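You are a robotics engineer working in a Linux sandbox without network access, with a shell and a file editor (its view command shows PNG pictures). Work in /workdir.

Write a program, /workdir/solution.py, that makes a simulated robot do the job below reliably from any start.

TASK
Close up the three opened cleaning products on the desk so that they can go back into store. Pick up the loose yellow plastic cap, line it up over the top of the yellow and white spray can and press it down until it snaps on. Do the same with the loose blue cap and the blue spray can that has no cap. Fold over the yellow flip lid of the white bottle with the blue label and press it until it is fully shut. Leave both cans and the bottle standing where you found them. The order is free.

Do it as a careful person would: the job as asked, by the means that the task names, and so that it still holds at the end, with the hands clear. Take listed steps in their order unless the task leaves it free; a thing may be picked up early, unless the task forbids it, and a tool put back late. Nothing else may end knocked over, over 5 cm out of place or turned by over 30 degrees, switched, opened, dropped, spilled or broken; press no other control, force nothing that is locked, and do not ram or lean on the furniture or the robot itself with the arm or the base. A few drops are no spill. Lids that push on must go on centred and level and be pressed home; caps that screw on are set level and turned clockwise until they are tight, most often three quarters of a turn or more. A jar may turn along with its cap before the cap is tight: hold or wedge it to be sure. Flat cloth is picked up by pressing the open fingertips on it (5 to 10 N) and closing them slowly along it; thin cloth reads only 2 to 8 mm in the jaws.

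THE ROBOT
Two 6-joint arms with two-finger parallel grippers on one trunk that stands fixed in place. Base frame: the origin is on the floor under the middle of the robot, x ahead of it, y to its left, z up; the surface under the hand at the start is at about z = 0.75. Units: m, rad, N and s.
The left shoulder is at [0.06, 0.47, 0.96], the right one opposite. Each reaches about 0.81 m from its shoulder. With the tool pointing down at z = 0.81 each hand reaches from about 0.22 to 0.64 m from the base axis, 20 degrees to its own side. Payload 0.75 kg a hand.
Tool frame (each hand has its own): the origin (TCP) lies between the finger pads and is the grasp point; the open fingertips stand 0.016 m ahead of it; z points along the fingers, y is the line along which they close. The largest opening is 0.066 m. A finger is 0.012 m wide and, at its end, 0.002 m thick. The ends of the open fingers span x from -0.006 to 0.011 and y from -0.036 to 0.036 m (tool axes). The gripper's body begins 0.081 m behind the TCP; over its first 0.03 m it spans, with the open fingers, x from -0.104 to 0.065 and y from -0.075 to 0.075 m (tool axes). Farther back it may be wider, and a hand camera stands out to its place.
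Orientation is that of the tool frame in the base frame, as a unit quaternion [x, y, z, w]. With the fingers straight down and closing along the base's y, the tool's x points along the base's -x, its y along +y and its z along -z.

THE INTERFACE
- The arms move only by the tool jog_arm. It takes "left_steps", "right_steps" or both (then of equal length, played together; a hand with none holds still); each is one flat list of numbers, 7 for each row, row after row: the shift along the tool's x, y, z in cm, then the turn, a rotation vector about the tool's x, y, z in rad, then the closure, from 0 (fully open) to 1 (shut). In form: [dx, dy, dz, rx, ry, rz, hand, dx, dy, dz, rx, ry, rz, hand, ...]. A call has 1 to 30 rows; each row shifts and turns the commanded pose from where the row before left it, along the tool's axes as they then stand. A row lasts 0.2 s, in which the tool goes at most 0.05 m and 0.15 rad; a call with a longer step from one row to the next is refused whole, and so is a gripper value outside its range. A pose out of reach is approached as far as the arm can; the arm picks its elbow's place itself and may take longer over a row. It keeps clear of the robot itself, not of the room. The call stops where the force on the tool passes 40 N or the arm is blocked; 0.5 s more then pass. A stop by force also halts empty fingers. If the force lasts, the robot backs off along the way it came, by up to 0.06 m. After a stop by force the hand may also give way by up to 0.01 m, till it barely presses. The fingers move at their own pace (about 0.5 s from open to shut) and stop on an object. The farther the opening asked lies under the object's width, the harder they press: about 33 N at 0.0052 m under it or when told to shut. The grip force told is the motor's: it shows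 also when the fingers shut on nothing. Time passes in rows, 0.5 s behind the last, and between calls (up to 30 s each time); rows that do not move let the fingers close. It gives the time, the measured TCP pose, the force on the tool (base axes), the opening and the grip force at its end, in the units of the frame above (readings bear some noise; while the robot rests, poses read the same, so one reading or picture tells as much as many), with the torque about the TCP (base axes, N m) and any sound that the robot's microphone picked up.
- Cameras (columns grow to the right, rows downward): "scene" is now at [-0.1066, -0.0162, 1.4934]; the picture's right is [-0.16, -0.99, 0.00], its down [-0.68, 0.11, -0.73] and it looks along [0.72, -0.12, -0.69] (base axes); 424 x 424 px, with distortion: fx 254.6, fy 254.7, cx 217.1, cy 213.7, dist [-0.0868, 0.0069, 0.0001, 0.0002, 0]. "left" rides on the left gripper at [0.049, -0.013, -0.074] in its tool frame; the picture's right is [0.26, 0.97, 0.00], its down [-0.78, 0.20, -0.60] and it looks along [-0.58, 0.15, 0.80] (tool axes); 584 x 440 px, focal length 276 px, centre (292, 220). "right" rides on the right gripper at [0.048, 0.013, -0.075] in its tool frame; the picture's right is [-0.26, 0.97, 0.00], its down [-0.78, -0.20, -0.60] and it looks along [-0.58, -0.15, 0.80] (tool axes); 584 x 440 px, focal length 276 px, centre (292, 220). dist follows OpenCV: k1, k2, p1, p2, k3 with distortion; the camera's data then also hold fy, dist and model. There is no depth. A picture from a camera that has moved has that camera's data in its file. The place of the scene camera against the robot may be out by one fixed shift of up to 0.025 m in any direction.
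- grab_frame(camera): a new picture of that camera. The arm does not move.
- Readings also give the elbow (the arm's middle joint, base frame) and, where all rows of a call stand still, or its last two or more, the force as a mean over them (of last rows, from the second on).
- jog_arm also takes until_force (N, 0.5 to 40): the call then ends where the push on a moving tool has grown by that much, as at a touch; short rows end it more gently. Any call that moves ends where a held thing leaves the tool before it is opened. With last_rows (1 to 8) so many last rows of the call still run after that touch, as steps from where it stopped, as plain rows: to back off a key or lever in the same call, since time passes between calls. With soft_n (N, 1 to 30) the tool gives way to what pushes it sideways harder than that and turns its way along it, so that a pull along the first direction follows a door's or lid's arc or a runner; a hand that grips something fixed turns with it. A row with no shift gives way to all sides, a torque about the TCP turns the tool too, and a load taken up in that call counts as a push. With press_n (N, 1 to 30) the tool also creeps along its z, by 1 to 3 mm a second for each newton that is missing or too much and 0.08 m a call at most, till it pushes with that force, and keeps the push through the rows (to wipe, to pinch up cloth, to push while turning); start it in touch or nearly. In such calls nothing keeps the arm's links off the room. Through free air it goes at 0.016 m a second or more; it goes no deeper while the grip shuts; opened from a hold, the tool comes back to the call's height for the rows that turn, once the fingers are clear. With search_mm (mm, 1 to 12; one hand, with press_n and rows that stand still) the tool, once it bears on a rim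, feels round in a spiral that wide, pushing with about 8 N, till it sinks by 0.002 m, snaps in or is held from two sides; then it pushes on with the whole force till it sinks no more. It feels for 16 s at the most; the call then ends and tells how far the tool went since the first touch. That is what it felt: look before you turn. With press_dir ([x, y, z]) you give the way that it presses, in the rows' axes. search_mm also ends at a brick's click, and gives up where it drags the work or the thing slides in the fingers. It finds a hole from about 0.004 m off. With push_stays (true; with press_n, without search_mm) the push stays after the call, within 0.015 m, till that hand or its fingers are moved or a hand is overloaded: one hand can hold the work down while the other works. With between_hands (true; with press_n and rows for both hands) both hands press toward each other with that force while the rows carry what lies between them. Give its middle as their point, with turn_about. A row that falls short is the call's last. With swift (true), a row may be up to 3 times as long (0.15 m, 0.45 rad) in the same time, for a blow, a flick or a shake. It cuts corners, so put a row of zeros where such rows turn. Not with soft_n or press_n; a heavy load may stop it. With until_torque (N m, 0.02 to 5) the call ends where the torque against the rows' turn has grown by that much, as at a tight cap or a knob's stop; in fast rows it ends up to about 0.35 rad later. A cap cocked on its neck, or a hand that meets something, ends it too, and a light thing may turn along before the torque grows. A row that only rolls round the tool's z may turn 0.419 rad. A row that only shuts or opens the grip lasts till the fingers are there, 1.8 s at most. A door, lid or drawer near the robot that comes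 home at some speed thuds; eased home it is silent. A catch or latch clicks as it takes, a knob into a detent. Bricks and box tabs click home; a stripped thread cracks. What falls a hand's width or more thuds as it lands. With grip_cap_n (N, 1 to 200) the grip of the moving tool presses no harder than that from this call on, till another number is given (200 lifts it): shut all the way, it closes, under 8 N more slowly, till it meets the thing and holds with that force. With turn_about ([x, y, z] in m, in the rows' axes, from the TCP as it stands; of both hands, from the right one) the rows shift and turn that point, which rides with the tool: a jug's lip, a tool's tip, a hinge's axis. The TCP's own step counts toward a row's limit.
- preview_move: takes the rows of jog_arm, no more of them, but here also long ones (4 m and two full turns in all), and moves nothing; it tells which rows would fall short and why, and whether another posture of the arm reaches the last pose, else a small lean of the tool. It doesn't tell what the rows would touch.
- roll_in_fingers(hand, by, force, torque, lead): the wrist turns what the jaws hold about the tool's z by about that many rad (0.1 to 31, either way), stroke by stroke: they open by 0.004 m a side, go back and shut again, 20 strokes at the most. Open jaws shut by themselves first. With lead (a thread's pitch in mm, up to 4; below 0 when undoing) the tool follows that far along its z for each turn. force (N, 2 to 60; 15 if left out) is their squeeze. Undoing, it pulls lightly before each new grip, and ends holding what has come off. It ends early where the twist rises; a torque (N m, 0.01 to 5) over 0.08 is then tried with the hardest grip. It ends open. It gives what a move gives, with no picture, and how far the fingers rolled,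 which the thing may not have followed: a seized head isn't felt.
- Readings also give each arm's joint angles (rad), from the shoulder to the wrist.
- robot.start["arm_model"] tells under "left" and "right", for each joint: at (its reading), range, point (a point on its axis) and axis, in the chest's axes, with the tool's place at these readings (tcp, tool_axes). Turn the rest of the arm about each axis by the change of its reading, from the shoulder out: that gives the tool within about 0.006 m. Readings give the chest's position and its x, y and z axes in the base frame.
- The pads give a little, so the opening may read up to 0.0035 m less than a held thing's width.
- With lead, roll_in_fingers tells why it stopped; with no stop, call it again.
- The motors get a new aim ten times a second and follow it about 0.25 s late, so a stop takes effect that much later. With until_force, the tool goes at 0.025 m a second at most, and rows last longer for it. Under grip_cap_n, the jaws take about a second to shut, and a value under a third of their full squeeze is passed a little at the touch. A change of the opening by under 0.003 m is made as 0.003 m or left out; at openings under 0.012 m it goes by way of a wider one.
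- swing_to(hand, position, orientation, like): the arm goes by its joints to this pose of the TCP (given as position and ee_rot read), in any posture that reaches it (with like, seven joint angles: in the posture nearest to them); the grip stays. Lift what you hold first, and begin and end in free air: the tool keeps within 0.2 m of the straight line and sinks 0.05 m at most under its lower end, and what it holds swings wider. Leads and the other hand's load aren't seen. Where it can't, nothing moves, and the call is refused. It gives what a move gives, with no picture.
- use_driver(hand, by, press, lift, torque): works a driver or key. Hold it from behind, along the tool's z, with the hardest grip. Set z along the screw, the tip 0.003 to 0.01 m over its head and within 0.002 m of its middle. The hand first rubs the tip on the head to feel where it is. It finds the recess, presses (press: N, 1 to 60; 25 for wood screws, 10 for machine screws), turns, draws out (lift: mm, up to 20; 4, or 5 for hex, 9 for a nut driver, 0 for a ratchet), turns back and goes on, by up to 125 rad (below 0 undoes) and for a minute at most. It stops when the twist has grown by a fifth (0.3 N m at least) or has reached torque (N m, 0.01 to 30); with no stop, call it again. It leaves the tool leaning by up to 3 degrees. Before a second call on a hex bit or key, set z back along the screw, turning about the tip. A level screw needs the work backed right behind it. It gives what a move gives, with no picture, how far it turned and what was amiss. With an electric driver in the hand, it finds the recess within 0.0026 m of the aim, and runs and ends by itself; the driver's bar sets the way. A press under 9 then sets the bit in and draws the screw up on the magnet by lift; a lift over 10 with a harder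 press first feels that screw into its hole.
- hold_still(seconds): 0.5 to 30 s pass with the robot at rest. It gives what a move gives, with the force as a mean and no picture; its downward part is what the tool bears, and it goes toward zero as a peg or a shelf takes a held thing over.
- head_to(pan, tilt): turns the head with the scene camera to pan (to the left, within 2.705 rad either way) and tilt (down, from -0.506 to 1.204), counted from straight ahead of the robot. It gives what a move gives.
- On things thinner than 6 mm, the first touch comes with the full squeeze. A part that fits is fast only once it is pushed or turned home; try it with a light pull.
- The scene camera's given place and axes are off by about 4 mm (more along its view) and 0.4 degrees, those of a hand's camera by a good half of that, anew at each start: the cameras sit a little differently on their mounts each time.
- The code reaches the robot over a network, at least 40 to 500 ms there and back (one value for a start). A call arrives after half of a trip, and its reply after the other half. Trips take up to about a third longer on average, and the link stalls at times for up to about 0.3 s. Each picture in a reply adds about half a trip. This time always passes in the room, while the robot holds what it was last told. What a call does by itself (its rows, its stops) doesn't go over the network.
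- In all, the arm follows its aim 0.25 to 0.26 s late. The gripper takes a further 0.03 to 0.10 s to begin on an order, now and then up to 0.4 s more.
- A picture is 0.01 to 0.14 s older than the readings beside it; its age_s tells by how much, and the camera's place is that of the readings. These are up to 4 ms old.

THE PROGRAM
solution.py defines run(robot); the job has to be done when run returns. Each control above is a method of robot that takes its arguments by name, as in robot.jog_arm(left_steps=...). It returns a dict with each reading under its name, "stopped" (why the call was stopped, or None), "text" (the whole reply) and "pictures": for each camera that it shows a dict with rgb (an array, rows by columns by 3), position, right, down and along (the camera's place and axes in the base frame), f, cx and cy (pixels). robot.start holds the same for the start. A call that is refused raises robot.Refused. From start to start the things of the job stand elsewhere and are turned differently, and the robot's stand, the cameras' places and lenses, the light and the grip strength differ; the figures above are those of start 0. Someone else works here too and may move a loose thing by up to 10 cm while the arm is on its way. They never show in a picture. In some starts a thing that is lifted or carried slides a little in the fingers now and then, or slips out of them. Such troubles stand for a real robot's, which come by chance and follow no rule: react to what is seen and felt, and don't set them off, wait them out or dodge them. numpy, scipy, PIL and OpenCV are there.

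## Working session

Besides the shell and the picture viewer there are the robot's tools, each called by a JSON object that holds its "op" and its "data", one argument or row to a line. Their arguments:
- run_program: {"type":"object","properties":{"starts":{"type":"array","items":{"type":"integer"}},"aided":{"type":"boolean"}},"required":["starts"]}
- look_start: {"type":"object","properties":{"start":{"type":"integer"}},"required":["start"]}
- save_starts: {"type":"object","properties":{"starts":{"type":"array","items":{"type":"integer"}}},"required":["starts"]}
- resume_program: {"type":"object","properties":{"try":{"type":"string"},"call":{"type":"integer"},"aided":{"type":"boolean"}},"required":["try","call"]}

Start 0 reads:
time: 0.0
left_position: [0.2892, 0.0289, 1.1007]
left_ee_rot: [0.0, 1.0, 0.006, -0.003]
left_force: [-0.7, 1.3, -1.5]
left_torque: [0.01, -0.01, 0.01]
left_grip_width: 0.066
left_grip_force: 0.1
left_joint angles: [1.091, 0.721, 0.0, 0.311, 0.0, 2.126, 1.091]
left_elbow: [0.172, 0.255, 1.1459]
right_position: [0.2742, -0.2241, 1.1514]
right_ee_rot: [-0.001, 1.0, -0.003, -0.003]
right_force: [0.3, 0.5, -0.9]
right_torque: [0.02, -0.06, 0.01]
right_grip_width: 0.066
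right_grip_force: 0.0
right_joint angles: [0.853, -0.059, 0.0, 1.333, 0.0, 1.878, 0.85]
right_elbow: [0.0868, -0.4388, 1.2628]
chest position: [-0.0001, 0.0, 0.96]
chest axes: [[1.0, -0.0002, 0.0], [0.0002, 1.0, 0.0], [0.0, 0.0, 1.0]]
head pan, tilt: [-0.161, 0.757]
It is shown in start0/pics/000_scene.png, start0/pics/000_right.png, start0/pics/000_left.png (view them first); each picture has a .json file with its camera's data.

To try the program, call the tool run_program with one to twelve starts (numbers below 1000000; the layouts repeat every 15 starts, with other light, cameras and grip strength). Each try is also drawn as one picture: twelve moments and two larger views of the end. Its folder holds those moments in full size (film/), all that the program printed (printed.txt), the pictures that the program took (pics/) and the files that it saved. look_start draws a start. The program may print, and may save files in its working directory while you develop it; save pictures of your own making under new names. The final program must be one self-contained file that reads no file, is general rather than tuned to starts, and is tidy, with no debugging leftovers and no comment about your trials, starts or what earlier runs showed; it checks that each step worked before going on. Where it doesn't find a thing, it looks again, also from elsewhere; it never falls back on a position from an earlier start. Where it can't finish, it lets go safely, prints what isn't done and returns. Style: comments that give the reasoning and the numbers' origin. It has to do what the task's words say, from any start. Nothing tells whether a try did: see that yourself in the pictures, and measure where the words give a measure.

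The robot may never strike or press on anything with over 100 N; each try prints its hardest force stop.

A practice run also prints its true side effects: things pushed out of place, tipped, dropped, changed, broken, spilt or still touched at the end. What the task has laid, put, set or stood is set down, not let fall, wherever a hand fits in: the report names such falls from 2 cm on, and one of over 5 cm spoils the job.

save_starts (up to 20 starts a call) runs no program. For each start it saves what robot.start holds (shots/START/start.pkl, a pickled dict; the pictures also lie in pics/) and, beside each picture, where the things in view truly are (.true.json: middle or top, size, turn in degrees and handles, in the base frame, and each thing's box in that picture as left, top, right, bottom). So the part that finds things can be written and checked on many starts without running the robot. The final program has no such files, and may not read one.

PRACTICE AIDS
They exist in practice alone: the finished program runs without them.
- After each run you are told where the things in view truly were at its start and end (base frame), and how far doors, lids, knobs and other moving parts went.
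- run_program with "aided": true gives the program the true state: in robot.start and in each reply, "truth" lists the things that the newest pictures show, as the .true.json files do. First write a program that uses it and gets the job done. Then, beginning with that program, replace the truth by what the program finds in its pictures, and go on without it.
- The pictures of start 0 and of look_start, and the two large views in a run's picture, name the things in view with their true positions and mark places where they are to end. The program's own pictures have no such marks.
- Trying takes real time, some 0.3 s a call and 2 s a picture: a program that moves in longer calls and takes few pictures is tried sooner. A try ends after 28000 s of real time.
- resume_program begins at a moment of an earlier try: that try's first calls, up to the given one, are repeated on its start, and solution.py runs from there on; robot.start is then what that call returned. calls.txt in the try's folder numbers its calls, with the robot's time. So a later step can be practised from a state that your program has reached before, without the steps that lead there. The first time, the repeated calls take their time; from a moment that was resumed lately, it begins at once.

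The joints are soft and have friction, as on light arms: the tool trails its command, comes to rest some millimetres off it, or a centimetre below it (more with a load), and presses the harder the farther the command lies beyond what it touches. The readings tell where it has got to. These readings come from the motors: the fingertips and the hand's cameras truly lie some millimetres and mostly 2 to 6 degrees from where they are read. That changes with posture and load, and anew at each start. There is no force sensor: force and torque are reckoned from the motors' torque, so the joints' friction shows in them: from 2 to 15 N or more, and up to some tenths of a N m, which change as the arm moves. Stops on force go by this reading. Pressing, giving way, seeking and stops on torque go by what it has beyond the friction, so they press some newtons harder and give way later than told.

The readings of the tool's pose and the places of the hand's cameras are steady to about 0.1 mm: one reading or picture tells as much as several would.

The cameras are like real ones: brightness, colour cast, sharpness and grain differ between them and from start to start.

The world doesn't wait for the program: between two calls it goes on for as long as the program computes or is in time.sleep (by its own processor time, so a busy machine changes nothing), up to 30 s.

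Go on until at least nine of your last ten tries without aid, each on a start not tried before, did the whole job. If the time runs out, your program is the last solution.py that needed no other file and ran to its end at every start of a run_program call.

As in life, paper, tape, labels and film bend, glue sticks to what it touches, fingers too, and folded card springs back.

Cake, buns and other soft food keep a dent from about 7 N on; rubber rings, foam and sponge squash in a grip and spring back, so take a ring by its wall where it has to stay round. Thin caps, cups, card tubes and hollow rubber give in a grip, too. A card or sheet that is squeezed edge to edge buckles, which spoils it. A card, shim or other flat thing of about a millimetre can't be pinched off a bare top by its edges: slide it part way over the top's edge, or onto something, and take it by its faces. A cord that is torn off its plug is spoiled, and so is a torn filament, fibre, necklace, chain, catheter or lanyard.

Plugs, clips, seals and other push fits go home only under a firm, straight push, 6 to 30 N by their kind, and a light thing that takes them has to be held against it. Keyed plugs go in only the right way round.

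```bash
cd /workdir; ls -laR . | head -50; cat start0/pics/*.json; nproc; python3 -c "import cv2, scipy, numpy; print(cv2.__version__, scipy.__version__, numpy.__version__)"
```

```text
.:
total 16
drwxr-xr-x  4 agent agent 4096 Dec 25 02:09 .
drwxr-xr-x 22 root  root  4096 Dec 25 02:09 ..
drwxr-xr-x  2 agent agent 4096 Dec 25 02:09 pics
drwxr-xr-x  3 agent agent 4096 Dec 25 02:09 start0

./pics:
total 8
drwxr-xr-x 2 agent agent 4096 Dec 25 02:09 .
drwxr-xr-x 4 agent agent 4096 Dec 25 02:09 ..

./start0:
total 12
drwxr-xr-x 3 agent agent 4096 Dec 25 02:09 .
drwxr-xr-x 4 agent agent 4096 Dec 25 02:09 ..
drwxr-xr-x 2 agent agent 4096 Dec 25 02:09 pics

./start0/pics:
total 956
drwxr-xr-x 2 agent agent   4096 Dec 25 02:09 .
drwxr-xr-x 3 agent agent   4096 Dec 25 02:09 ..
-rw-r--r-- 1 agent agent    197 Jan  1  1970 000_left.json
-rw-r--r-- 1 agent agent 301354 Jan  1  1970 000_left.png
-rw-r--r-- 1 agent agent    201 Jan  1  1970 000_right.json
-rw-r--r-- 1 agent agent 371758 Jan  1  1970 000_right.png
-rw-r--r-- 1 agent agent    277 Jan  1  1970 000_scene.json
-rw-r--r-- 1 agent agent 279616 Jan  1  1970 000_scene.png
{"position": [0.2418, 0.0153, 1.1749], "right": [-0.255, 0.9668, 0.0149], "down": [0.7795, 0.1964, 0.5949], "along": [0.5723, 0.1633, -0.8036], "f": 275.5, "cx": 292.0, "cy": 220.0, "age_s": 0.101}{"position": [0.2287, -0.2114, 1.2265], "right": [0.2536, 0.9673, -0.0078], "down": [0.7795, -0.1996, 0.5937], "along": [0.5728, -0.1567, -0.8047], "f": 275.5, "cx": 292.0, "cy": 220.0, "age_s": 0.089}{"position": [-0.1066, -0.0162, 1.4934], "right": [-0.16, -0.9871, 0.0], "down": [-0.6776, 0.1098, -0.7272], "along": [0.7178, -0.1164, -0.6865], "f": 254.6, "cx": 217.1, "cy": 213.7, "fy": 254.7, "dist": [-0.0868, 0.0069, 0.0001, 0.0002, 0], "model": "radial", "age_s":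 0.097}2
4.12.0 1.16.1 2.3.5
```

View /workdir/start0/pics/000_scene.png

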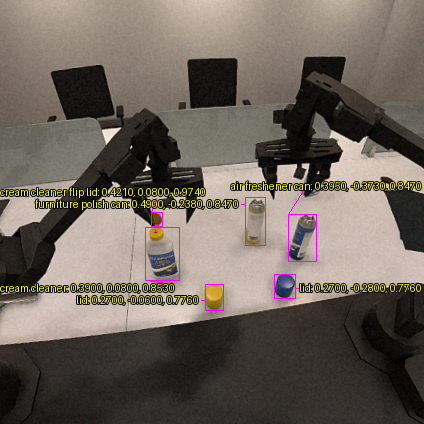

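View /workdir/start0/pics/000_right.png

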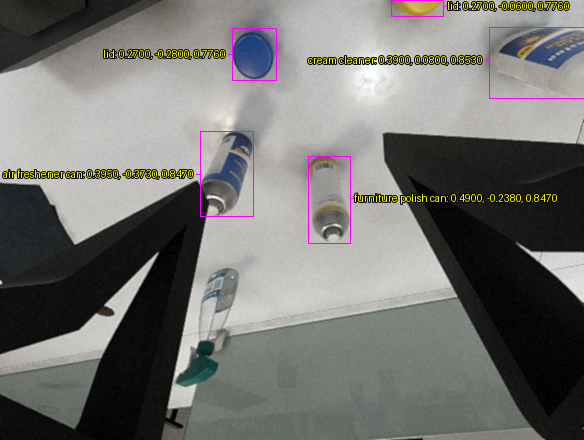

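View /workdir/start0/pics/000_left.png

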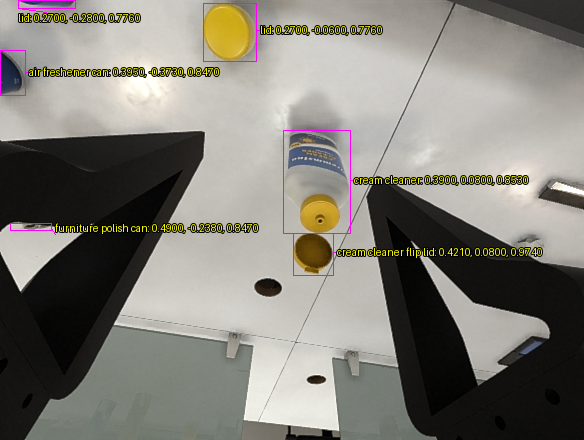

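{"op": "save_starts", "data": {
  "starts": [0,1,2,3,4,5,6,7,8,9,10,11,12,13,14,15,16,17,18,19]
}}

```text
shots/0: start.pkl, pics/000_scene.true.json, pics/000_right.true.json, pics/000_left.true.json
shots/1: start.pkl, pics/000_scene.true.json, pics/000_right.true.json, pics/000_left.true.json
shots/2: start.pkl, pics/000_scene.true.json, pics/000_right.true.json, pics/000_left.true.json
shots/3: start.pkl, pics/000_scene.true.json, pics/000_right.true.json, pics/000_left.true.json
shots/4: start.pkl, pics/000_scene.true.json, pics/000_right.true.json, pics/000_left.true.json
shots/5: start.pkl, pics/000_scene.true.json, pics/000_right.true.json, pics/000_left.true.json
shots/6: start.pkl, pics/000_scene.true.json, pics/000_right.true.json, pics/000_left.true.json
shots/7: start.pkl, pics/000_scene.true.json, pics/000_right.true.json, pics/000_left.true.json
shots/8: start.pkl, pics/000_scene.true.json, pics/000_right.true.json, pics/000_left.true.json
shots/9: start.pkl, pics/000_scene.true.json, pics/000_right.true.json, pics/000_left.true.json
shots/10: start.pkl, pics/000_scene.true.json, pics/000_right.true.json, pics/000_left.true.json
shots/11: start.pkl, pics/000_scene.true.json, pics/000_right.true.json, pics/000_left.true.json
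shots/12: start.pkl, pics/000_scene.true.json, pics/000_right.true.json, pics/000_left.true.json
shots/13: start.pkl, pics/000_scene.true.json, pics/000_right.true.json, pics/000_left.true.json
shots/14: start.pkl, pics/000_scene.true.json, pics/000_right.true.json, pics/000_left.true.json
shots/15: start.pkl, pics/000_scene.true.json, pics/000_right.true.json, pics/000_left.true.json
shots/16: start.pkl, pics/000_scene.true.json, pics/000_right.true.json, pics/000_left.true.json
shots/17: start.pkl, pics/000_scene.true.json, pics/000_right.true.json, pics/000_left.true.json
shots/18: start.pkl, pics/000_scene.true.json, pics/000_right.true.json, pics/000_left.true.json
shots/19: start.pkl, pics/000_scene.true.json, pics/000_right.true.json, pics/000_left.true.json
```

```bash
cd /workdir; ls shots/0 shots/0/pics; for f in shots/0/pics/*.true.json; do echo $f; cat $f; echo; done; python3 -c "
import pickle
d=pickle.load(open('shots/0/start.pkl','rb'))
for k,v in d.items():
    if k=='pictures':
        for c,p in v.items(): print(c,{a:(b if a!='rgb' else b.shape) for a,b in p.items()})
    else: print(k,repr(v))
"
```

```text
shots/0:
pics
start.pkl

shots/0/pics:
000_left.json
000_left.png
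000_left.true.json
000_right.json
000_right.png
000_right.true.json
000_scene.json
000_scene.png
000_scene.true.json
shots/0/pics/000_left.true.json
{"time_s": 0.0, "things": [{"name": "furniture polish can", "centre": [0.49, -0.238, 0.847], "size": [0.057, 0.057, 0.195], "yaw": 135.0, "tilt": 0, "foot_top_z": [0.75, 0.945], "box": [10, 223, 51, 230]}, {"name": "air freshener can", "centre": [0.395, -0.373, 0.847], "size": [0.057, 0.057, 0.195], "yaw": 170.0, "tilt": 0, "foot_top_z": [0.75, 0.945], "box": [0, 50, 25, 95]}, {"name": "cream cleaner flip lid", "centre": [0.421, 0.08, 0.974], "handles": [[0.425, 0.08, 0.996]], "moves": "turns", "axis": [0.0, 1.0, 0.0], "pivot": [0.41, 0.08, 0.957], "now": 110.0, "shut_open": [0.0, 150.0], "box": [293, 233, 333, 275]}, {"name": "cream cleaner", "centre": [0.39, 0.08, 0.853], "size": [0.08, 0.046, 0.205], "yaw": -90.0, "tilt": 0, "foot_top_z": [0.75, 0.955], "box": [283, 130, 350, 233]}, {"name": "lid", "centre": [0.27, -0.06, 0.776], "size": [0.057, 0.057, 0.052], "yaw": -90.0, "tilt": 0, "foot_top_z": [0.75, 0.802], "box": [203, 3, 256, 61]}, {"name": "lid", "centre": [0.27, -0.28, 0.776], "size": [0.057, 0.057, 0.052], "yaw": -90.0, "tilt": 0, "foot_top_z": [0.75, 0.802], "box": [18, 0, 75, 8]}]}
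shots/0/pics/000_right.true.json
{"time_s": 0.0, "things": [{"name": "furniture polish can", "centre": [0.49, -0.238, 0.847], "size": [0.057, 0.057, 0.195], "yaw": 135.0, "tilt": 0, "foot_top_z": [0.75, 0.945], "box": [308, 156, 350, 243]}, {"name": "air freshener can", "centre": [0.395, -0.373, 0.847], "size": [0.057, 0.057, 0.195], "yaw": 170.0, "tilt": 0, "foot_top_z": [0.75, 0.945], "box": [200, 131, 253, 216]}, {"name": "cream cleaner flip lid", "centre": [0.421, 0.08, 0.974], "handles": [[0.425, 0.08, 0.996]], "moves": "turns", "axis": [0.0, 1.0, 0.0], "pivot": [0.41, 0.08, 0.957], "now": 110.0, "shut_open": [0.0, 150.0]}, {"name": "cream cleaner", "centre": [0.39, 0.08, 0.853], "size": [0.08, 0.046, 0.205], "yaw": -90.0, "tilt": 0, "foot_top_z": [0.75, 0.955], "box": [489, 27, 584, 98]}, {"name": "lid", "centre": [0.27, -0.06, 0.776], "size": [0.057, 0.057, 0.052], "yaw": -90.0, "tilt": 0, "foot_top_z": [0.75, 0.802], "box": [391, 0, 443, 16]}, {"name": "lid", "centre": [0.27, -0.28, 0.776], "size": [0.057, 0.057, 0.052], "yaw": -90.0, "tilt": 0, "foot_top_z": [0.75, 0.802], "box": [232, 28, 276, 80]}]}
shots/0/pics/000_scene.true.json
{"time_s": 0.0, "things": [{"name": "furniture polish can", "centre": [0.49, -0.238, 0.847], "size": [0.057, 0.057, 0.195], "yaw": 135.0, "tilt": 0, "foot_top_z": [0.75, 0.945], "box": [245, 197, 265, 245]}, {"name": "air freshener can", "centre": [0.395, -0.373, 0.847], "size": [0.057, 0.057, 0.195], "yaw": 170.0, "tilt": 0, "foot_top_z": [0.75, 0.945], "box": [288, 214, 316, 261]}, {"name": "cream cleaner flip lid", "centre": [0.421, 0.08, 0.974], "handles": [[0.425, 0.08, 0.996]], "moves": "turns", "axis": [0.0, 1.0, 0.0], "pivot": [0.41, 0.08, 0.957], "now": 110.0, "shut_open": [0.0, 150.0], "box": [151, 212, 162, 226]}, {"name":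 "cream cleaner", "centre": [0.39, 0.08, 0.853], "size": [0.08, 0.046, 0.205], "yaw": -90.0, "tilt": 0, "foot_top_z": [0.75, 0.955], "box": [145, 227, 179, 280]}, {"name": "lid", "centre": [0.27, -0.06, 0.776], "size": [0.057, 0.057, 0.052], "yaw": -90.0, "tilt": 0, "foot_top_z": [0.75, 0.802], "box": [205, 284, 223, 310]}, {"name": "lid", "centre": [0.27, -0.28, 0.776], "size": [0.057, 0.057, 0.052], "yaw": -90.0, "tilt": 0, "foot_top_z": [0.75, 0.802], "box": [274, 274, 295, 298]}]}
stopped None
text 'time: 0.0\nleft_position: [0.2892, 0.0289, 1.1007]\nleft_ee_rot: [0.0, 1.0, 0.006, -0.003]\nleft_force: [-0.7, 1.3, -1.5]\nleft_torque: [0.01, -0.01, 0.01]\nleft_grip_width: 0.066\nleft_grip_force: 0.1\nleft_joint angles: [1.091, 0.721, 0.0, 0.311, 0.0, 2.126, 1.091]\nleft_elbow: [0.172, 0.255, 1.1459]\nright_position: [0.2742, -0.2241, 1.1514]\nright_ee_rot: [-0.001, 1.0, -0.003, -0.003]\nright_force: [0.3, 0.5, -0.9]\nright_torque: [0.02, -0.06, 0.01]\nright_grip_width: 0.066\nright_grip_force: 0.0\nright_joint angles: [0.853, -0.059, 0.0, 1.333, 0.0, 1.878, 0.85]\nright_elbow: [0.0868, -0.4388, 1.2628]\nchest position: [-0.0001, 0.0, 0.96]\nchest axes: [[1.0, -0.0002, 0.0], [0.0002, 1.0, 0.0], [0.0, 0.0, 1.0]]\nhead pan, tilt: [-0.161, 0.757]'
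time 0.0
left_position [0.2892, 0.0289, 1.1007]
left_ee_rot [0.0, 1.0, 0.006, -0.003]
left_force [-0.7, 1.3, -1.5]
left_torque [0.01, -0.01, 0.01]
left_grip_width 0.066
left_grip_force 0.1
left_joint angles [1.091, 0.721, 0.0, 0.311, 0.0, 2.126, 1.091]
left_elbow [0.172, 0.255, 1.1459]
right_position [0.2742, -0.2241, 1.1514]
right_ee_rot [-0.001, 1.0, -0.003, -0.003]
right_force [0.3, 0.5, -0.9]
right_torque [0.02, -0.06, 0.01]
right_grip_width 0.066
right_grip_force 0.0
right_joint angles [0.853, -0.059, 0.0, 1.333, 0.0, 1.878, 0.85]
right_elbow [0.0868, -0.4388, 1.2628]
chest position [-0.0001, 0.0, 0.96]
chest axes [[1.0, -0.0002, 0.0], [0.0002, 1.0, 0.0], [0.0, 0.0, 1.0]]
head pan, tilt [-0.161, 0.757]
scene {'position': array([-0.1066, -0.0162,  1.4934]), 'right': array([-0.16  , -0.9871,  0.    ]), 'down': array([-0.6776,  0.1098, -0.7272]), 'along': array([ 0.7178, -0.1164, -0.6865]), 'f': 254.6, 'cx': 217.1, 'cy': 213.7, 'fy': 254.7, 'dist': array([-0.0868,  0.0069,  0.0001,  0.0002,  0.    ]), 'model': 'radial', 'age_s': 0.097, 'rgb': (424, 424, 3)}
right {'position': array([ 0.2287, -0.2114,  1.2265]), 'right': array([ 0.2536,  0.9673, -0.0078]), 'down': array([ 0.7795, -0.1996,  0.5937]), 'along': array([ 0.5728, -0.1567, -0.8047]), 'f': 275.5, 'cx': 292.0, 'cy': 220.0, 'age_s': 0.089, 'rgb': (440, 584, 3)}
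left {'position': array([0.2418, 0.0153, 1.1749]), 'right': array([-0.255 ,  0.9668,  0.0149]), 'down': array([0.7795, 0.1964, 0.5949]), 'along': array([ 0.5723,  0.1633, -0.8036]), 'f': 275.5, 'cx': 292.0, 'cy': 220.0, 'age_s': 0.101, 'rgb': (440, 584, 3)}
arm_model {'left': {'at': [1.09153, 0.72012, 0.0, 0.31032, 0.00052, 2.12546, 1.09031], 'range': [[-3.05433, 3.05433], [-1.81514, 1.22173], [0.0, 0.0], [0.03491, 3.10669], [-3.05433, 3.05433], [-1.8326, 2.19911], [-3.05433, 3.05433]], 'point': [[0.06, 0.47, -0.0481], [0.06, 0.47, 0.0], [0.06, 0.47, 0.0], [0.1719, 0.2547, 0.1863], [0.2509, 0.1025, 0.2891], [0.2905, 0.0264, 0.3406], [0.2897, 0.0278, 0.2359]], 'axis': [[0.0, 0.0, -1.0], [0.8874, 0.4611, 0.0], [0.0, 0.0, 0.0], [0.8874, 0.4611, 0.0], [-0.3954, 0.7609, -0.5144], [0.8875, 0.4608, -0.0004], [0.007, -0.0126, 0.9999]], 'slides': [False, False, False, False, False, False, False], 'tcp': [0.2891, 0.029, 0.1409], 'tool_axes': [[-1.0, 0.0006, 0.0062], [0.0007, 0.9999, 0.0126], [-0.0062, 0.0126, -0.9999]]}, 'right': {'at': [0.85416, -0.06004, 0.0, 1.33291, -0.00017, 1.87867, 0.8505], 'range': [[-3.05433, 3.05433], [-1.81514, 1.22173], [0.0, 0.0], [0.03491, 3.10669], [-3.05433, 3.05433], [-1.8326, 2.19911], [-3.05433, 3.05433]], 'point': [[0.06, -0.47, -0.048], [0.06, -0.47, 0.0], [0.06, -0.47, 0.0], [0.0872, -0.4387, 0.303], [0.2128, -0.2946, 0.3617], [0.2756, -0.2225, 0.3911], [0.2749, -0.2233, 0.2863]], 'axis': [[0.0, 0.0, 1.0], [-0.754, 0.6569, 0.0], [0.0, 0.0, 0.0], [-0.754, 0.6569, 0.0], [0.628, 0.7208, 0.2934], [-0.754, 0.6569, -0.0001], [-0.0065, -0.0077, -0.9999]], 'slides': [False, False, False, False, False, False, False], 'tcp': [0.2744, -0.224, 0.1913], 'tool_axes': [[-1.0, -0.0027, 0.0058], [-0.0027, 1.0, -0.0077], [-0.0057, -0.0077, -1.0]]}}
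```

```bash
cd /workdir; mkdir -p v; python3 -c "
import pickle,cv2,numpy as np
ims=[]
for s in range(15):
    d=pickle.load(open(f'shots/{s}/start.pkl','rb'))
    im=d['pictures']['scene']['rgb'][:,:,::-1].copy()
    cv2.putText(im,str(s),(5,20),0,0.7,(0,0,255),2)
    ims.append(im)
ims.append(ims[0]*0)
cv2.imwrite('v/all.png',np.vstack([np.hstack(ims[i*4:i*4+4]) for i in range(4)]))
"
```

```text
(no output)
```

View /workdir/v/all.png

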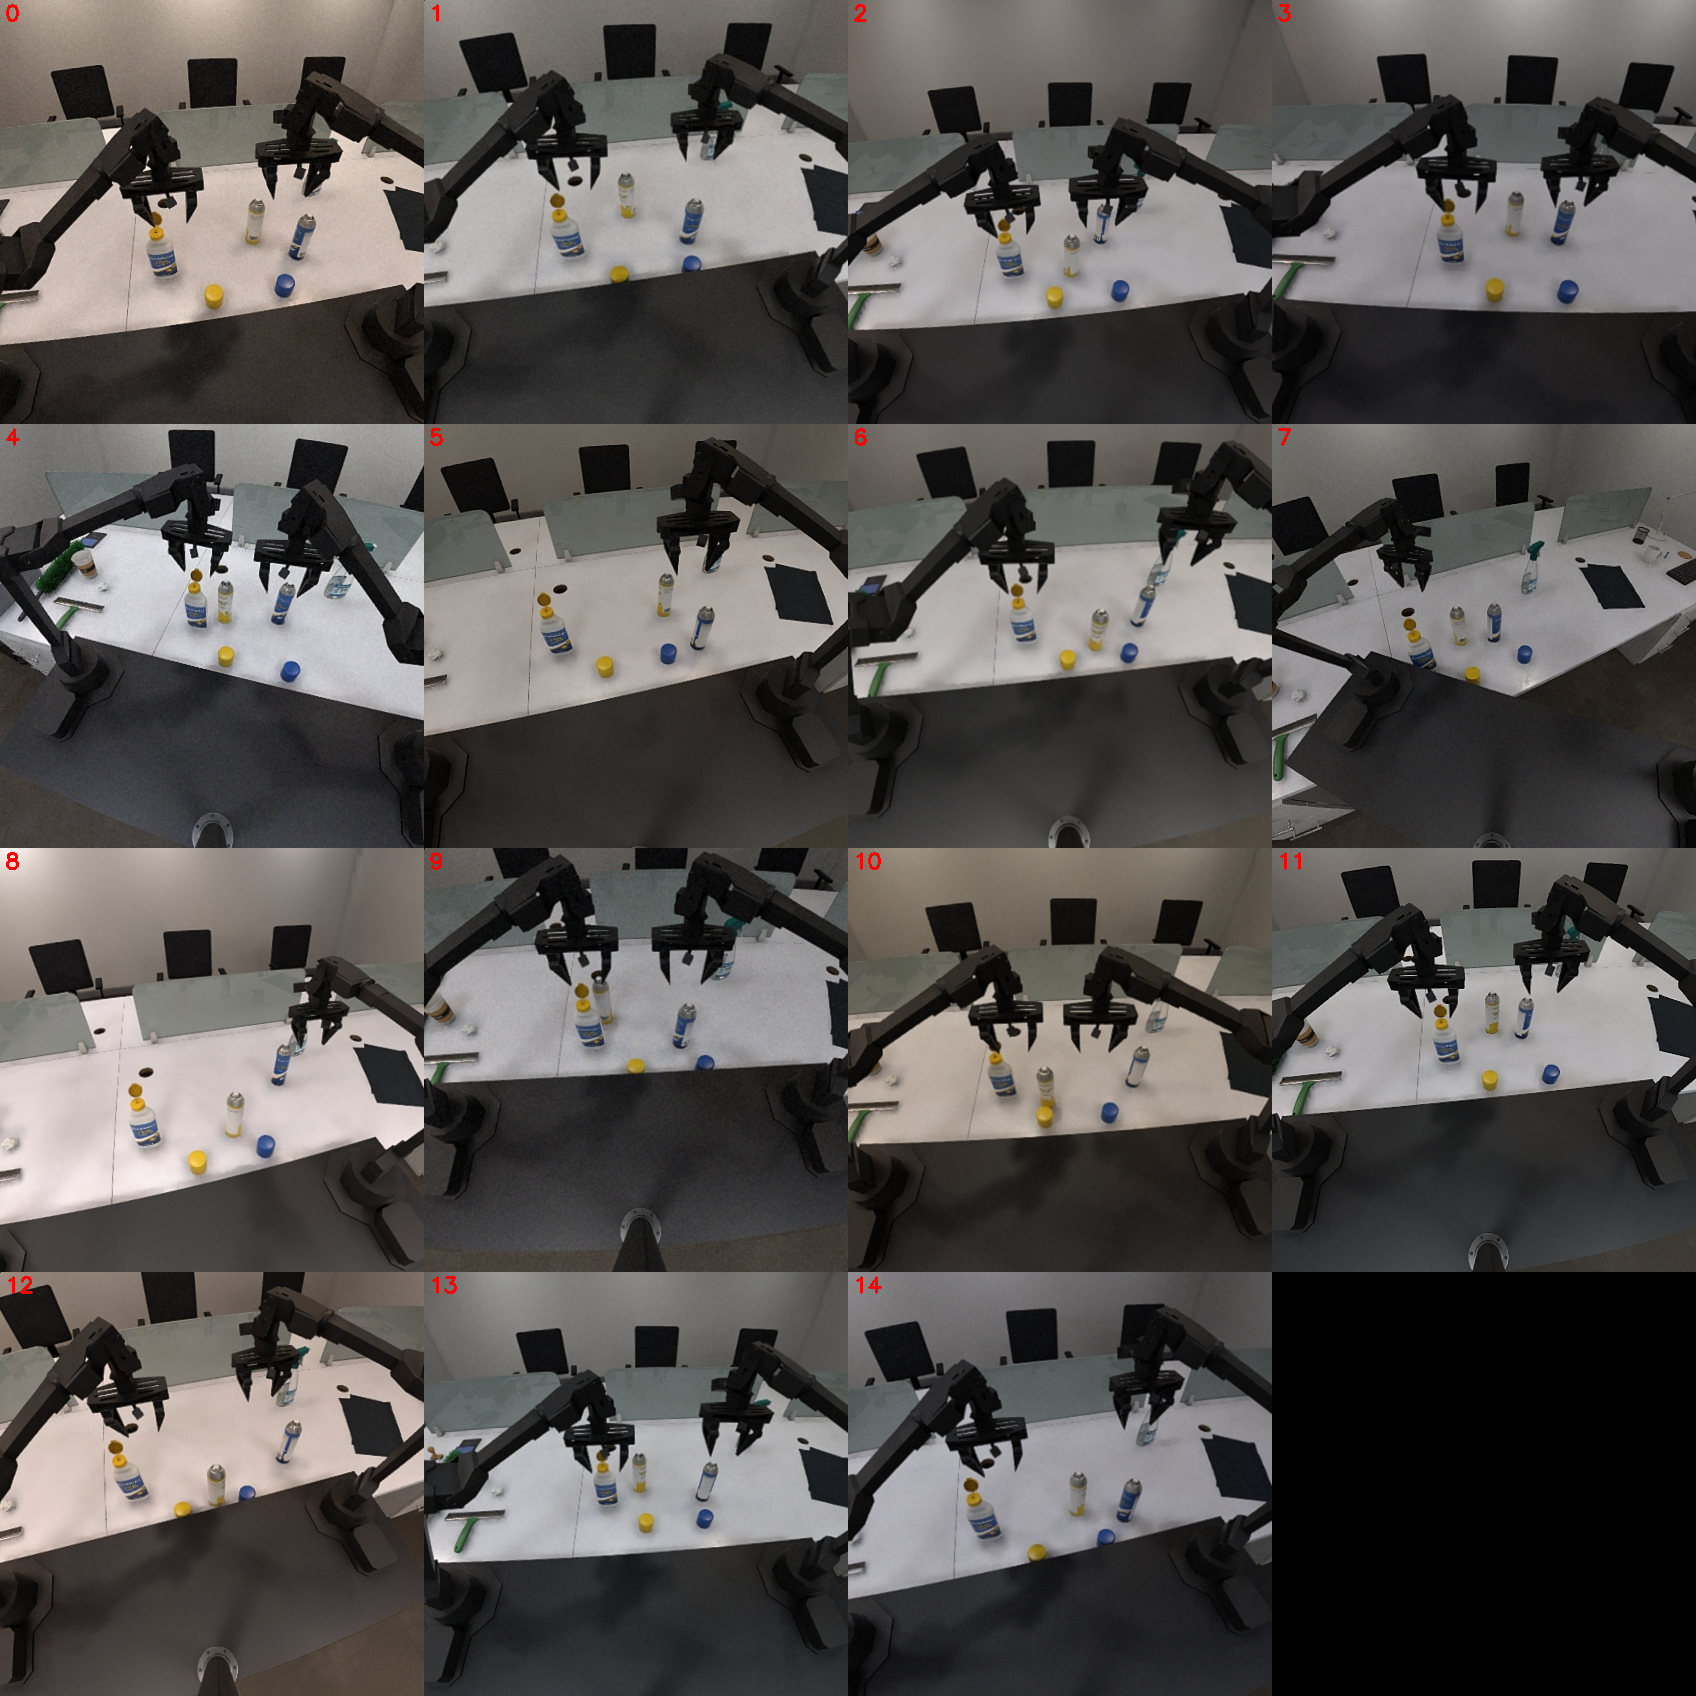

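```bash
cd /workdir; cat > tab.py <<'E'
import pickle,json,numpy as np
for s in range(20):
    d=pickle.load(open(f'shots/{s}/start.pkl','rb'))
    th={}
    for c in ['scene','left','right']:
        t=json.load(open(f'shots/{s}/pics/000_{c}.true.json'))
        for x in t['things']:
            th[(x['name'],tuple(x['centre']))]=x
    print('start',s,'L',d['left_position'],d['left_ee_rot'],'R',d['right_position'],d['right_ee_rot'],'head',d['head pan, tilt'],'cam',d['pictures']['scene']['position'],d['pictures']['scene']['f'], d['pictures']['left']['f'],d['pictures']['right']['f'],d['chest position'])
    for k,x in th.items():
        print('    ',x['name'],x['centre'],x.get('size'),x.get('yaw'),x.get('foot_top_z'),x.get('pivot'),x.get('axis'),x.get('now'))
E
python3 tab.py
```

```text
start 0 L [0.2892, 0.0289, 1.1007] [0.0, 1.0, 0.006, -0.003] R [0.2742, -0.2241, 1.1514] [-0.001, 1.0, -0.003, -0.003] head [-0.161, 0.757] cam [-0.1066 -0.0162  1.4934] 254.6 275.5 275.5 [-0.0001, 0.0, 0.96]
     furniture polish can [0.49, -0.238, 0.847] [0.057, 0.057, 0.195] 135.0 [0.75, 0.945] None None None
     air freshener can [0.395, -0.373, 0.847] [0.057, 0.057, 0.195] 170.0 [0.75, 0.945] None None None
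     cream cleaner flip lid [0.421, 0.08, 0.974] None None None [0.41, 0.08, 0.957] [0.0, 1.0, 0.0] 110.0
     cream cleaner [0.39, 0.08, 0.853] [0.08, 0.046, 0.205] -90.0 [0.75, 0.955] None None None
     lid [0.27, -0.06, 0.776] [0.057, 0.057, 0.052] -90.0 [0.75, 0.802] None None None
     lid [0.27, -0.28, 0.776] [0.057, 0.057, 0.052] -90.0 [0.75, 0.802] None None None
start 1 L [0.2867, 0.0477, 1.101] [0.0, 1.0, 0.006, -0.003] R [0.3425, -0.2403, 1.1025] [-0.001, 1.0, -0.003, -0.004] head [-0.166, 0.871] cam [-0.1143 -0.0155  1.4822] 253.4 275.5 275.5 [0.0, 0.0, 0.9599]
     furniture polish can [0.487, -0.068, 0.847] [0.057, 0.057, 0.195] -141.0 [0.75, 0.945] None None None
     air freshener can [0.341, -0.255, 0.847] [0.057, 0.057, 0.195] -99.0 [0.75, 0.945] None None None
     cream cleaner flip lid [0.37, 0.13, 0.974] None None None [0.36, 0.13, 0.957] [0.0, 1.0, 0.0] 110.0
     cream cleaner [0.34, 0.13, 0.853] [0.08, 0.046, 0.205] -90.0 [0.75, 0.955] None None None
     lid [0.22, -0.01, 0.776] [0.057, 0.057, 0.052] -90.0 [0.75, 0.802] None None None
     lid [0.22, -0.23, 0.776] [0.057, 0.057, 0.052] -90.0 [0.75, 0.802] None None None
start 2 L [0.277, 0.0865, 1.1022] [0.001, 1.0, 0.005, -0.003] R [0.2569, -0.1344, 1.1302] [0.0, 1.0, -0.004, -0.002] head [-0.106, 0.733] cam [-0.1044 -0.0108  1.4958] 231.4 275.5 275.5 [0.0002, -0.0, 0.9601]
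     furniture polish can [0.383, -0.079, 0.847] [0.057, 0.057, 0.195] 62.0 [0.75, 0.945] None None None
     air freshener can [0.525, -0.219, 0.847] [0.057, 0.057, 0.195] 84.0 [0.75, 0.945] None None None
     cream cleaner flip lid [0.421, 0.13, 0.974] None None None [0.41, 0.13, 0.957] [0.0, 1.0, 0.0] 110.0
     cream cleaner [0.39, 0.13, 0.853] [0.08, 0.046, 0.205] -90.0 [0.75, 0.955] None None None
     lid [0.27, -0.01, 0.776] [0.057, 0.057, 0.052] -90.0 [0.75, 0.802] None None None
     lid [0.27, -0.23, 0.776] [0.057, 0.057, 0.052] -90.0 [0.75, 0.802] None None None
start 3 L [0.2832, 0.0658, 1.1018] [0.0, 1.0, 0.005, -0.003] R [0.3112, -0.169, 1.1031] [-0.001, 1.0, -0.004, -0.003] head [0.03, 0.778] cam [-0.1068  0.0029  1.4912] 255.0 275.5 275.5 [-0.0001, -0.0002, 0.9601]
     furniture polish can [0.53, -0.075, 0.847] [0.057, 0.057, 0.195] 58.0 [0.75, 0.945] None None None
     air freshener can [0.493, -0.24, 0.847] [0.057, 0.057, 0.195] -102.0 [0.75, 0.945] None None None
     cream cleaner flip lid [0.42, 0.13, 0.974] None None None [0.41, 0.13, 0.957] [0.0, 1.0, 0.0] 110.0
     cream cleaner [0.39, 0.13, 0.853] [0.08, 0.046, 0.205] -90.0 [0.75, 0.955] None None None
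     lid [0.27, -0.23, 0.776] [0.057, 0.057, 0.052] -90.0 [0.75, 0.802] None None None
     lid [0.27, -0.01, 0.776] [0.057, 0.057, 0.052] -90.0 [0.75, 0.802] None None None
start 4 L [0.3048, 0.1816, 1.1021] [0.001, 1.0, 0.005, -0.003] R [0.2887, -0.0305, 1.1011] [-0.001, 1.0, -0.006, -0.003] head [0.274, 0.958] cam [-0.123   0.0236  1.4743] 229.7 275.5 275.5 [0.0001, -0.0, 0.96]
     furniture polish can [0.454, 0.141, 0.847] [0.057, 0.057, 0.195] -109.0 [0.75, 0.945] None None None
     air freshener can [0.503, -0.067, 0.847] [0.057, 0.057, 0.195] -113.0 [0.75, 0.945] None None None
     cream cleaner flip lid [0.42, 0.23, 0.974] None None None [0.41, 0.23, 0.957] [0.0, 1.0, 0.0] 110.0
     cream cleaner [0.39, 0.23, 0.853] [0.08, 0.046, 0.205] -90.0 [0.75, 0.955] None None None
     lid [0.27, 0.09, 0.776] [0.057, 0.057, 0.052] -90.0 [0.75, 0.802] None None None
     lid [0.27, -0.13, 0.776] [0.057, 0.057, 0.052] -90.0 [0.75, 0.802] None None None
start 5 L [0.3007, 0.4701, 1.1582] [-0.001, 1.0, -0.001, -0.003] R [0.2718, -0.2279, 1.1656] [0.0, 1.0, -0.003, -0.002] head [-0.234, 0.895] cam [-0.1173 -0.0214  1.48  ] 242.2 275.5 275.5 [-0.0001, 0.0003, 0.96]
     furniture polish can [0.54, -0.283, 0.847] [0.057, 0.057, 0.195] 163.0 [0.75, 0.945] None None None
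     air freshener can [0.349, -0.355, 0.847] [0.057, 0.057, 0.195] 30.0 [0.75, 0.945] None None None
     cream cleaner flip lid [0.471, 0.13, 0.974] None None None [0.46, 0.13, 0.957] [0.0, 1.0, 0.0] 110.0
     lid [0.32, -0.23, 0.776] [0.057, 0.057, 0.052] -90.0 [0.75, 0.802] None None None
     lid [0.32, -0.01, 0.776] [0.057, 0.057, 0.052] -90.0 [0.75, 0.802] None None None
start 6 L [0.2876, 0.0411, 1.1008] [0.001, 1.0, 0.006, -0.003] R [0.2783, -0.3131, 1.1605] [0.0, 1.0, -0.003, -0.002] head [-0.124, 0.951] cam [-0.1197 -0.0109  1.4749] 223.5 275.5 275.5 [-0.0, -0.0, 0.9599]
     furniture polish can [0.334, -0.173, 0.847] [0.057, 0.057, 0.195] -115.0 [0.75, 0.945] None None None
     air freshener can [0.422, -0.365, 0.847] [0.057, 0.057, 0.195] -44.0 [0.75, 0.945] None None None
     cream cleaner flip lid [0.421, 0.08, 0.974] None None None [0.41, 0.08, 0.957] [0.0, 1.0, 0.0] 110.0
     cream cleaner [0.39, 0.08, 0.853] [0.08, 0.046, 0.205] -90.0 [0.75, 0.955] None None None
     lid [0.27, -0.06, 0.776] [0.057, 0.057, 0.052] -90.0 [0.75, 0.802] None None None
     lid [0.27, -0.28, 0.776] [0.057, 0.057, 0.052] -90.0 [0.75, 0.802] None None None
start 7 L [0.2846, 0.4022, 1.1037] [0.002, 1.0, 0.001, -0.004] R [0.3967, -0.4708, 1.0988] [0.0, 1.0, 0.0, -0.005] head [0.332, 0.88] cam [-0.1187  0.0305  1.4814] 218.8 275.5 275.5 [-0.0, 0.0001, 0.96]
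     furniture polish can [0.39, 0.336, 0.847] [0.057, 0.057, 0.195] -167.0 [0.75, 0.945] None None None
     air freshener can [0.45, 0.21, 0.847] [0.057, 0.057, 0.195] -15.0 [0.75, 0.945] None None None
     cream cleaner flip lid [0.239, 0.425, 0.974] None None None [0.232, 0.418, 0.957] [-0.71, 0.71, 0.0] 110.0
     cream cleaner [0.218, 0.404, 0.853] [0.08, 0.046, 0.205] -45.0 [0.75, 0.955] None None None
     lid [0.233, 0.219, 0.776] [0.057, 0.057, 0.052] -45.0 [0.75, 0.802] None None None
start 8 L [0.3968, 0.4707, 1.0989] [0.0, 1.0, 0.0, -0.005] R [0.3589, -0.4052, 1.1039] [0.0, 1.0, -0.001, -0.003] head [-0.248, 0.703] cam [-0.1054 -0.0257  1.4989] 249.7 275.5 275.5 [0.0, 0.0, 0.9601]
     furniture polish can [0.367, -0.203, 0.847] [0.057, 0.057, 0.195] -3.0 [0.75, 0.945] None None None
     air freshener can [0.553, -0.455, 0.847] [0.057, 0.057, 0.195] -114.0 [0.75, 0.945] None None None
     cream cleaner flip lid [0.42, 0.08, 0.974] None None None [0.41, 0.08, 0.957] [0.0, 1.0, 0.0] 110.0
     paper ball [0.48, 0.561, 0.766] [0.048, 0.051, 0.033] -90.0 [0.75, 0.783] None None None
     lid [0.27, -0.28, 0.776] [0.057, 0.057, 0.052] -90.0 [0.75, 0.802] None None None
     squeegee [0.29, 0.62, 0.762] [0.25, 0.18, 0.025] -90.0 [0.75, 0.775] None None None
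     paper cup [0.55, 0.68, 0.806] [0.09, 0.088, 0.112] -90.0 [0.75, 0.862] None None None
     spray head [0.716, -0.626, 0.884] [0.094, 0.034, 0.244] -71.0 [0.762, 1.006] None None None
start 9 L [0.2764, 0.0896, 1.1014] [0.001, 1.0, 0.006, -0.004] R [0.2634, -0.1225, 1.102] [-0.001, 1.0, -0.005, -0.002] head [-0.059, 1.056] cam [-0.1282 -0.0046  1.4662] 240.7 275.5 275.5 [-0.0001, 0.0001, 0.9599]
     furniture polish can [0.454, 0.091, 0.847] [0.057, 0.057, 0.195] 142.0 [0.75, 0.945] None None None
     air freshener can [0.33, -0.17, 0.847] [0.057, 0.057, 0.195] -170.0 [0.75, 0.945] None None None
     cream cleaner flip lid [0.371, 0.13, 0.974] None None None [0.36, 0.13, 0.957] [0.0, 1.0, 0.0] 110.0
     cream cleaner [0.34, 0.13, 0.853] [0.08, 0.046, 0.205] -90.0 [0.75, 0.955] None None None
     lid [0.22, -0.01, 0.776] [0.057, 0.057, 0.052] -90.0 [0.75, 0.802] None None None
     lid [0.22, -0.23, 0.776] [0.057, 0.057, 0.052] -90.0 [0.75, 0.802] None None None
start 10 L [0.2774, 0.0853, 1.1022] [0.001, 1.0, 0.005, -0.003] R [0.2707, -0.1038, 1.102] [0.0, 1.0, -0.005, -0.004] head [-0.07, 0.846] cam [-0.1115 -0.0067  1.4845] 231.9 275.5 275.5 [-0.0, -0.0, 0.9599]
     furniture polish can [0.343, 0.029, 0.847] [0.057, 0.057, 0.195] -95.0 [0.75, 0.945] None None None
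     air freshener can [0.409, -0.302, 0.847] [0.057, 0.057, 0.195] 13.0 [0.75, 0.945] None None None
     cream cleaner flip lid [0.421, 0.18, 0.974] None None None [0.41, 0.18, 0.957] [0.0, 1.0, 0.0] 110.0
     cream cleaner [0.39, 0.18, 0.853] [0.08, 0.046, 0.205] -90.0 [0.75, 0.955] None None None
     lid [0.27, 0.04, 0.776] [0.057, 0.057, 0.052] -90.0 [0.75, 0.802] None None None
     lid [0.27, -0.18, 0.776] [0.057, 0.057, 0.052] -90.0 [0.75, 0.802] None None None
start 11 L [0.2821, 0.0705, 1.101] [0.0, 1.0, 0.006, -0.003] R [0.2989, -0.1897, 1.1325] [-0.001, 1.0, -0.003, -0.004] head [-0.119, 0.962] cam [-0.1206 -0.0102  1.474 ] 222.9 275.5 275.5 [0.0, -0.0001, 0.9601]
     furniture polish can [0.532, -0.099, 0.847] [0.057, 0.057, 0.195] -49.0 [0.75, 0.945] None None None
     air freshener can [0.49, -0.219, 0.847] [0.057, 0.057, 0.195] -32.0 [0.75, 0.945] None None None
     cream cleaner flip lid [0.42, 0.08, 0.974] None None None [0.41, 0.08, 0.957] [0.0, 1.0, 0.0] 110.0
     cream cleaner [0.39, 0.08, 0.853] [0.08, 0.046, 0.205] -90.0 [0.75, 0.955] None None None
     lid [0.27, -0.06, 0.776] [0.057, 0.057, 0.052] -90.0 [0.75, 0.802] None None None
     lid [0.27, -0.28, 0.776] [0.057, 0.057, 0.052] -90.0 [0.75, 0.802] None None None
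start 12 L [0.2875, 0.0405, 1.1011] [0.0, 1.0, 0.006, -0.003] R [0.3223, -0.2668, 1.1031] [-0.001, 1.0, -0.004, -0.004] head [-0.283, 1.005] cam [-0.127  -0.0233  1.4702] 231.0 275.5 275.5 [-0.0, -0.0001, 0.96]
     furniture polish can [0.247, -0.13, 0.847] [0.057, 0.057, 0.195] -29.0 [0.75, 0.945] None None None
     air freshener can [0.351, -0.433, 0.847] [0.057, 0.057, 0.195] 49.0 [0.75, 0.945] None None None
     cream cleaner flip lid [0.37, 0.13, 0.974] None None None [0.36, 0.13, 0.957] [0.0, 1.0, 0.0] 110.0
     cream cleaner [0.34, 0.13, 0.853] [0.08, 0.046, 0.205] -90.0 [0.75, 0.955] None None None
     lid [0.22, -0.01, 0.776] [0.057, 0.057, 0.052] -90.0 [0.75, 0.802] None None None
     lid [0.22, -0.23, 0.776] [0.057, 0.057, 0.052] -90.0 [0.75, 0.802] None None None
start 13 L [0.2854, 0.0545, 1.101] [0.001, 1.0, 0.006, -0.004] R [0.2719, -0.2274, 1.1477] [0.0, 1.0, -0.004, -0.002] head [-0.075, 0.84] cam [-0.1111 -0.0072  1.4852] 223.7 275.5 275.5 [0.0, 0.0001, 0.9599]
     furniture polish can [0.512, -0.05, 0.847] [0.057, 0.057, 0.195] -48.0 [0.75, 0.945] None None None
     air freshener can [0.443, -0.307, 0.847] [0.057, 0.057, 0.195] 6.0 [0.75, 0.945] None None None
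     cream cleaner flip lid [0.471, 0.08, 0.974] None None None [0.46, 0.08, 0.957] [0.0, 1.0, 0.0] 110.0
     cream cleaner [0.44, 0.08, 0.853] [0.08, 0.046, 0.205] -90.0 [0.75, 0.955] None None None
     lid [0.32, -0.06, 0.776] [0.057, 0.057, 0.052] -90.0 [0.75, 0.802] None None None
     lid [0.32, -0.28, 0.776] [0.057, 0.057, 0.052] -90.0 [0.75, 0.802] None None None
start 14 L [0.288, 0.0383, 1.1006] [0.0, 1.0, 0.006, -0.003] R [0.3022, -0.2898, 1.158] [0.0, 1.0, -0.003, -0.004] head [-0.243, 0.855] cam [-0.1146 -0.0229  1.4837] 242.3 275.5 275.5 [-0.0001, -0.0001, 0.96]
     furniture polish can [0.37, -0.177, 0.847] [0.057, 0.057, 0.195] -32.0 [0.75, 0.945] None None None
     air freshener can [0.303, -0.332, 0.847] [0.057, 0.057, 0.195] -161.0 [0.75, 0.945] None None None
     cream cleaner flip lid [0.371, 0.13, 0.974] None None None [0.36, 0.13, 0.957] [0.0, 1.0, 0.0] 110.0
     cream cleaner [0.34, 0.13, 0.853] [0.08, 0.046, 0.205] -90.0 [0.75, 0.955] None None None
     lid [0.22, -0.01, 0.776] [0.057, 0.057, 0.052] -90.0 [0.75, 0.802] None None None
     lid [0.22, -0.23, 0.776] [0.057, 0.057, 0.052] -90.0 [0.75, 0.802] None None None
start 15 L [0.3968, 0.4705, 1.1341] [0.0, 1.0, 0.0, -0.005] R [0.3429, -0.3923, 1.1391] [-0.001, 1.0, 0.0, -0.003] head [-0.243, 0.888] cam [-0.1171 -0.0222  1.4805] 236.3 275.5 275.5 [-0.0001, 0.0001, 0.96]
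     furniture polish can [0.49, -0.238, 0.847] [0.057, 0.057, 0.195] 135.0 [0.75, 0.945] None None None
     air freshener can [0.395, -0.373, 0.847] [0.057, 0.057, 0.195] 170.0 [0.75, 0.945] None None None
     cream cleaner flip lid [0.421, 0.08, 0.974] None None None [0.41, 0.08, 0.957] [0.0, 1.0, 0.0] 110.0
     lid [0.27, -0.28, 0.776] [0.057, 0.057, 0.052] -90.0 [0.75, 0.802] None None None
     paper ball [0.48, 0.561, 0.766] [0.048, 0.051, 0.033] -90.0 [0.75, 0.783] None None None
     squeegee [0.29, 0.62, 0.762] [0.25, 0.18, 0.025] -90.0 [0.75, 0.775] None None None
     paper cup [0.55, 0.68, 0.806] [0.09, 0.088, 0.112] -90.0 [0.75, 0.862] None None None
     spray head [0.715, -0.574, 0.884] [0.094, 0.034, 0.244] -71.0 [0.762, 1.006] None None None
start 16 L [0.2786, 0.0825, 1.1015] [0.0, 1.0, 0.005, -0.002] R [0.3131, -0.1667, 1.1231] [-0.001, 1.0, -0.004, -0.004] head [-0.066, 1.044] cam [-0.127  -0.0053  1.4671] 218.6 275.5 275.5 [0.0, -0.0001, 0.9601]
     furniture polish can [0.487, -0.068, 0.847] [0.057, 0.057, 0.195] -141.0 [0.75, 0.945] None None None
     air freshener can [0.341, -0.255, 0.847] [0.057, 0.057, 0.195] -99.0 [0.75, 0.945] None None None
     cream cleaner flip lid [0.37, 0.13, 0.974] None None None [0.36, 0.13, 0.957] [0.0, 1.0, 0.0] 110.0
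     cream cleaner [0.34, 0.13, 0.853] [0.08, 0.046, 0.205] -90.0 [0.75, 0.955] None None None
     lid [0.22, -0.01, 0.776] [0.057, 0.057, 0.052] -90.0 [0.75, 0.802] None None None
     lid [0.22, -0.23, 0.776] [0.057, 0.057, 0.052] -90.0 [0.75, 0.802] None None None
start 17 L [0.2723, 0.1015, 1.1327] [0.001, 1.0, 0.005, -0.002] R [0.3108, -0.1701, 1.1033] [-0.001, 1.0, -0.003, -0.003] head [-0.232, 1.007] cam [-0.126  -0.0191  1.4702] 233.9 275.5 275.5 [0.0001, -0.0, 0.9601]
     furniture polish can [0.383, -0.079, 0.847] [0.057, 0.057, 0.195] 62.0 [0.75, 0.945] None None None
     air freshener can [0.525, -0.219, 0.847] [0.057, 0.057, 0.195] 84.0 [0.75, 0.945] None None None
     cream cleaner flip lid [0.42, 0.13, 0.974] None None None [0.41, 0.13, 0.957] [0.0, 1.0, 0.0] 110.0
     cream cleaner [0.39, 0.13, 0.853] [0.08, 0.046, 0.205] -90.0 [0.75, 0.955] None None None
     lid [0.27, -0.23, 0.776] [0.057, 0.057, 0.052] -90.0 [0.75, 0.802] None None None
     lid [0.27, -0.01, 0.776] [0.057, 0.057, 0.052] -90.0 [0.75, 0.802] None None None
start 18 L [0.2723, 0.1007, 1.1019] [0.0, 1.0, 0.005, -0.003] R [0.3136, -0.165, 1.103] [-0.001, 1.0, -0.004, -0.003] head [-0.134, 0.75] cam [-0.1059 -0.0138  1.4939] 224.5 275.5 275.5 [0.0, -0.0001, 0.9601]
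     furniture polish can [0.53, -0.075, 0.847] [0.057, 0.057, 0.195] 58.0 [0.75, 0.945] None None None
     air freshener can [0.493, -0.24, 0.847] [0.057, 0.057, 0.195] -102.0 [0.75, 0.945] None None None
     cream cleaner flip lid [0.42, 0.13, 0.974] None None None [0.41, 0.13, 0.957] [0.0, 1.0, 0.0] 110.0
     cream cleaner [0.39, 0.13, 0.853] [0.08, 0.046, 0.205] -90.0 [0.75, 0.955] None None None
     lid [0.27, -0.23, 0.776] [0.057, 0.057, 0.052] -90.0 [0.75, 0.802] None None None
     lid [0.27, -0.01, 0.776] [0.057, 0.057, 0.052] -90.0 [0.75, 0.802] None None None
start 19 L [0.3345, 0.252, 1.1022] [0.001, 1.0, 0.003, -0.004] R [0.2784, -0.081, 1.1017] [0.0, 1.0, -0.005, -0.003] head [0.293, 0.951] cam [-0.1229  0.0254  1.4749] 222.2 275.5 275.5 [0.0, -0.0, 0.96]
     furniture polish can [0.454, 0.141, 0.847] [0.057, 0.057, 0.195] -109.0 [0.75, 0.945] None None None
     air freshener can [0.503, -0.067, 0.847] [0.057, 0.057, 0.195] -113.0 [0.75, 0.945] None None None
     cream cleaner flip lid [0.421, 0.23, 0.974] None None None [0.41, 0.23, 0.957] [0.0, 1.0, 0.0] 110.0
     cream cleaner [0.39, 0.23, 0.853] [0.08, 0.046, 0.205] -90.0 [0.75, 0.955] None None None
     lid [0.27, -0.13, 0.776] [0.057, 0.057, 0.052] -90.0 [0.75, 0.802] None None None
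     lid [0.27, 0.09, 0.776] [0.057, 0.057, 0.052] -90.0 [0.75, 0.802] None None None
```

```bash
cd /workdir; python3 -c "
import pickle,cv2,numpy as np
ims=[]
for s in [0,4,7,9,10,12]:
    d=pickle.load(open(f'shots/{s}/start.pkl','rb'))
    row=[]
    for c in ['left','right']:
        im=d['pictures'][c]['rgb'][::-1,::-1,::-1].copy()
        cv2.putText(im,str(s)+c,(5,20),0,0.7,(0,0,255),2)
        ims.append(im)
cv2.imwrite('v/all.png',np.vstack([np.hstack(ims[i*3:i*3+3]) for i in range(4)]))
"
```

```text
(no output)
```

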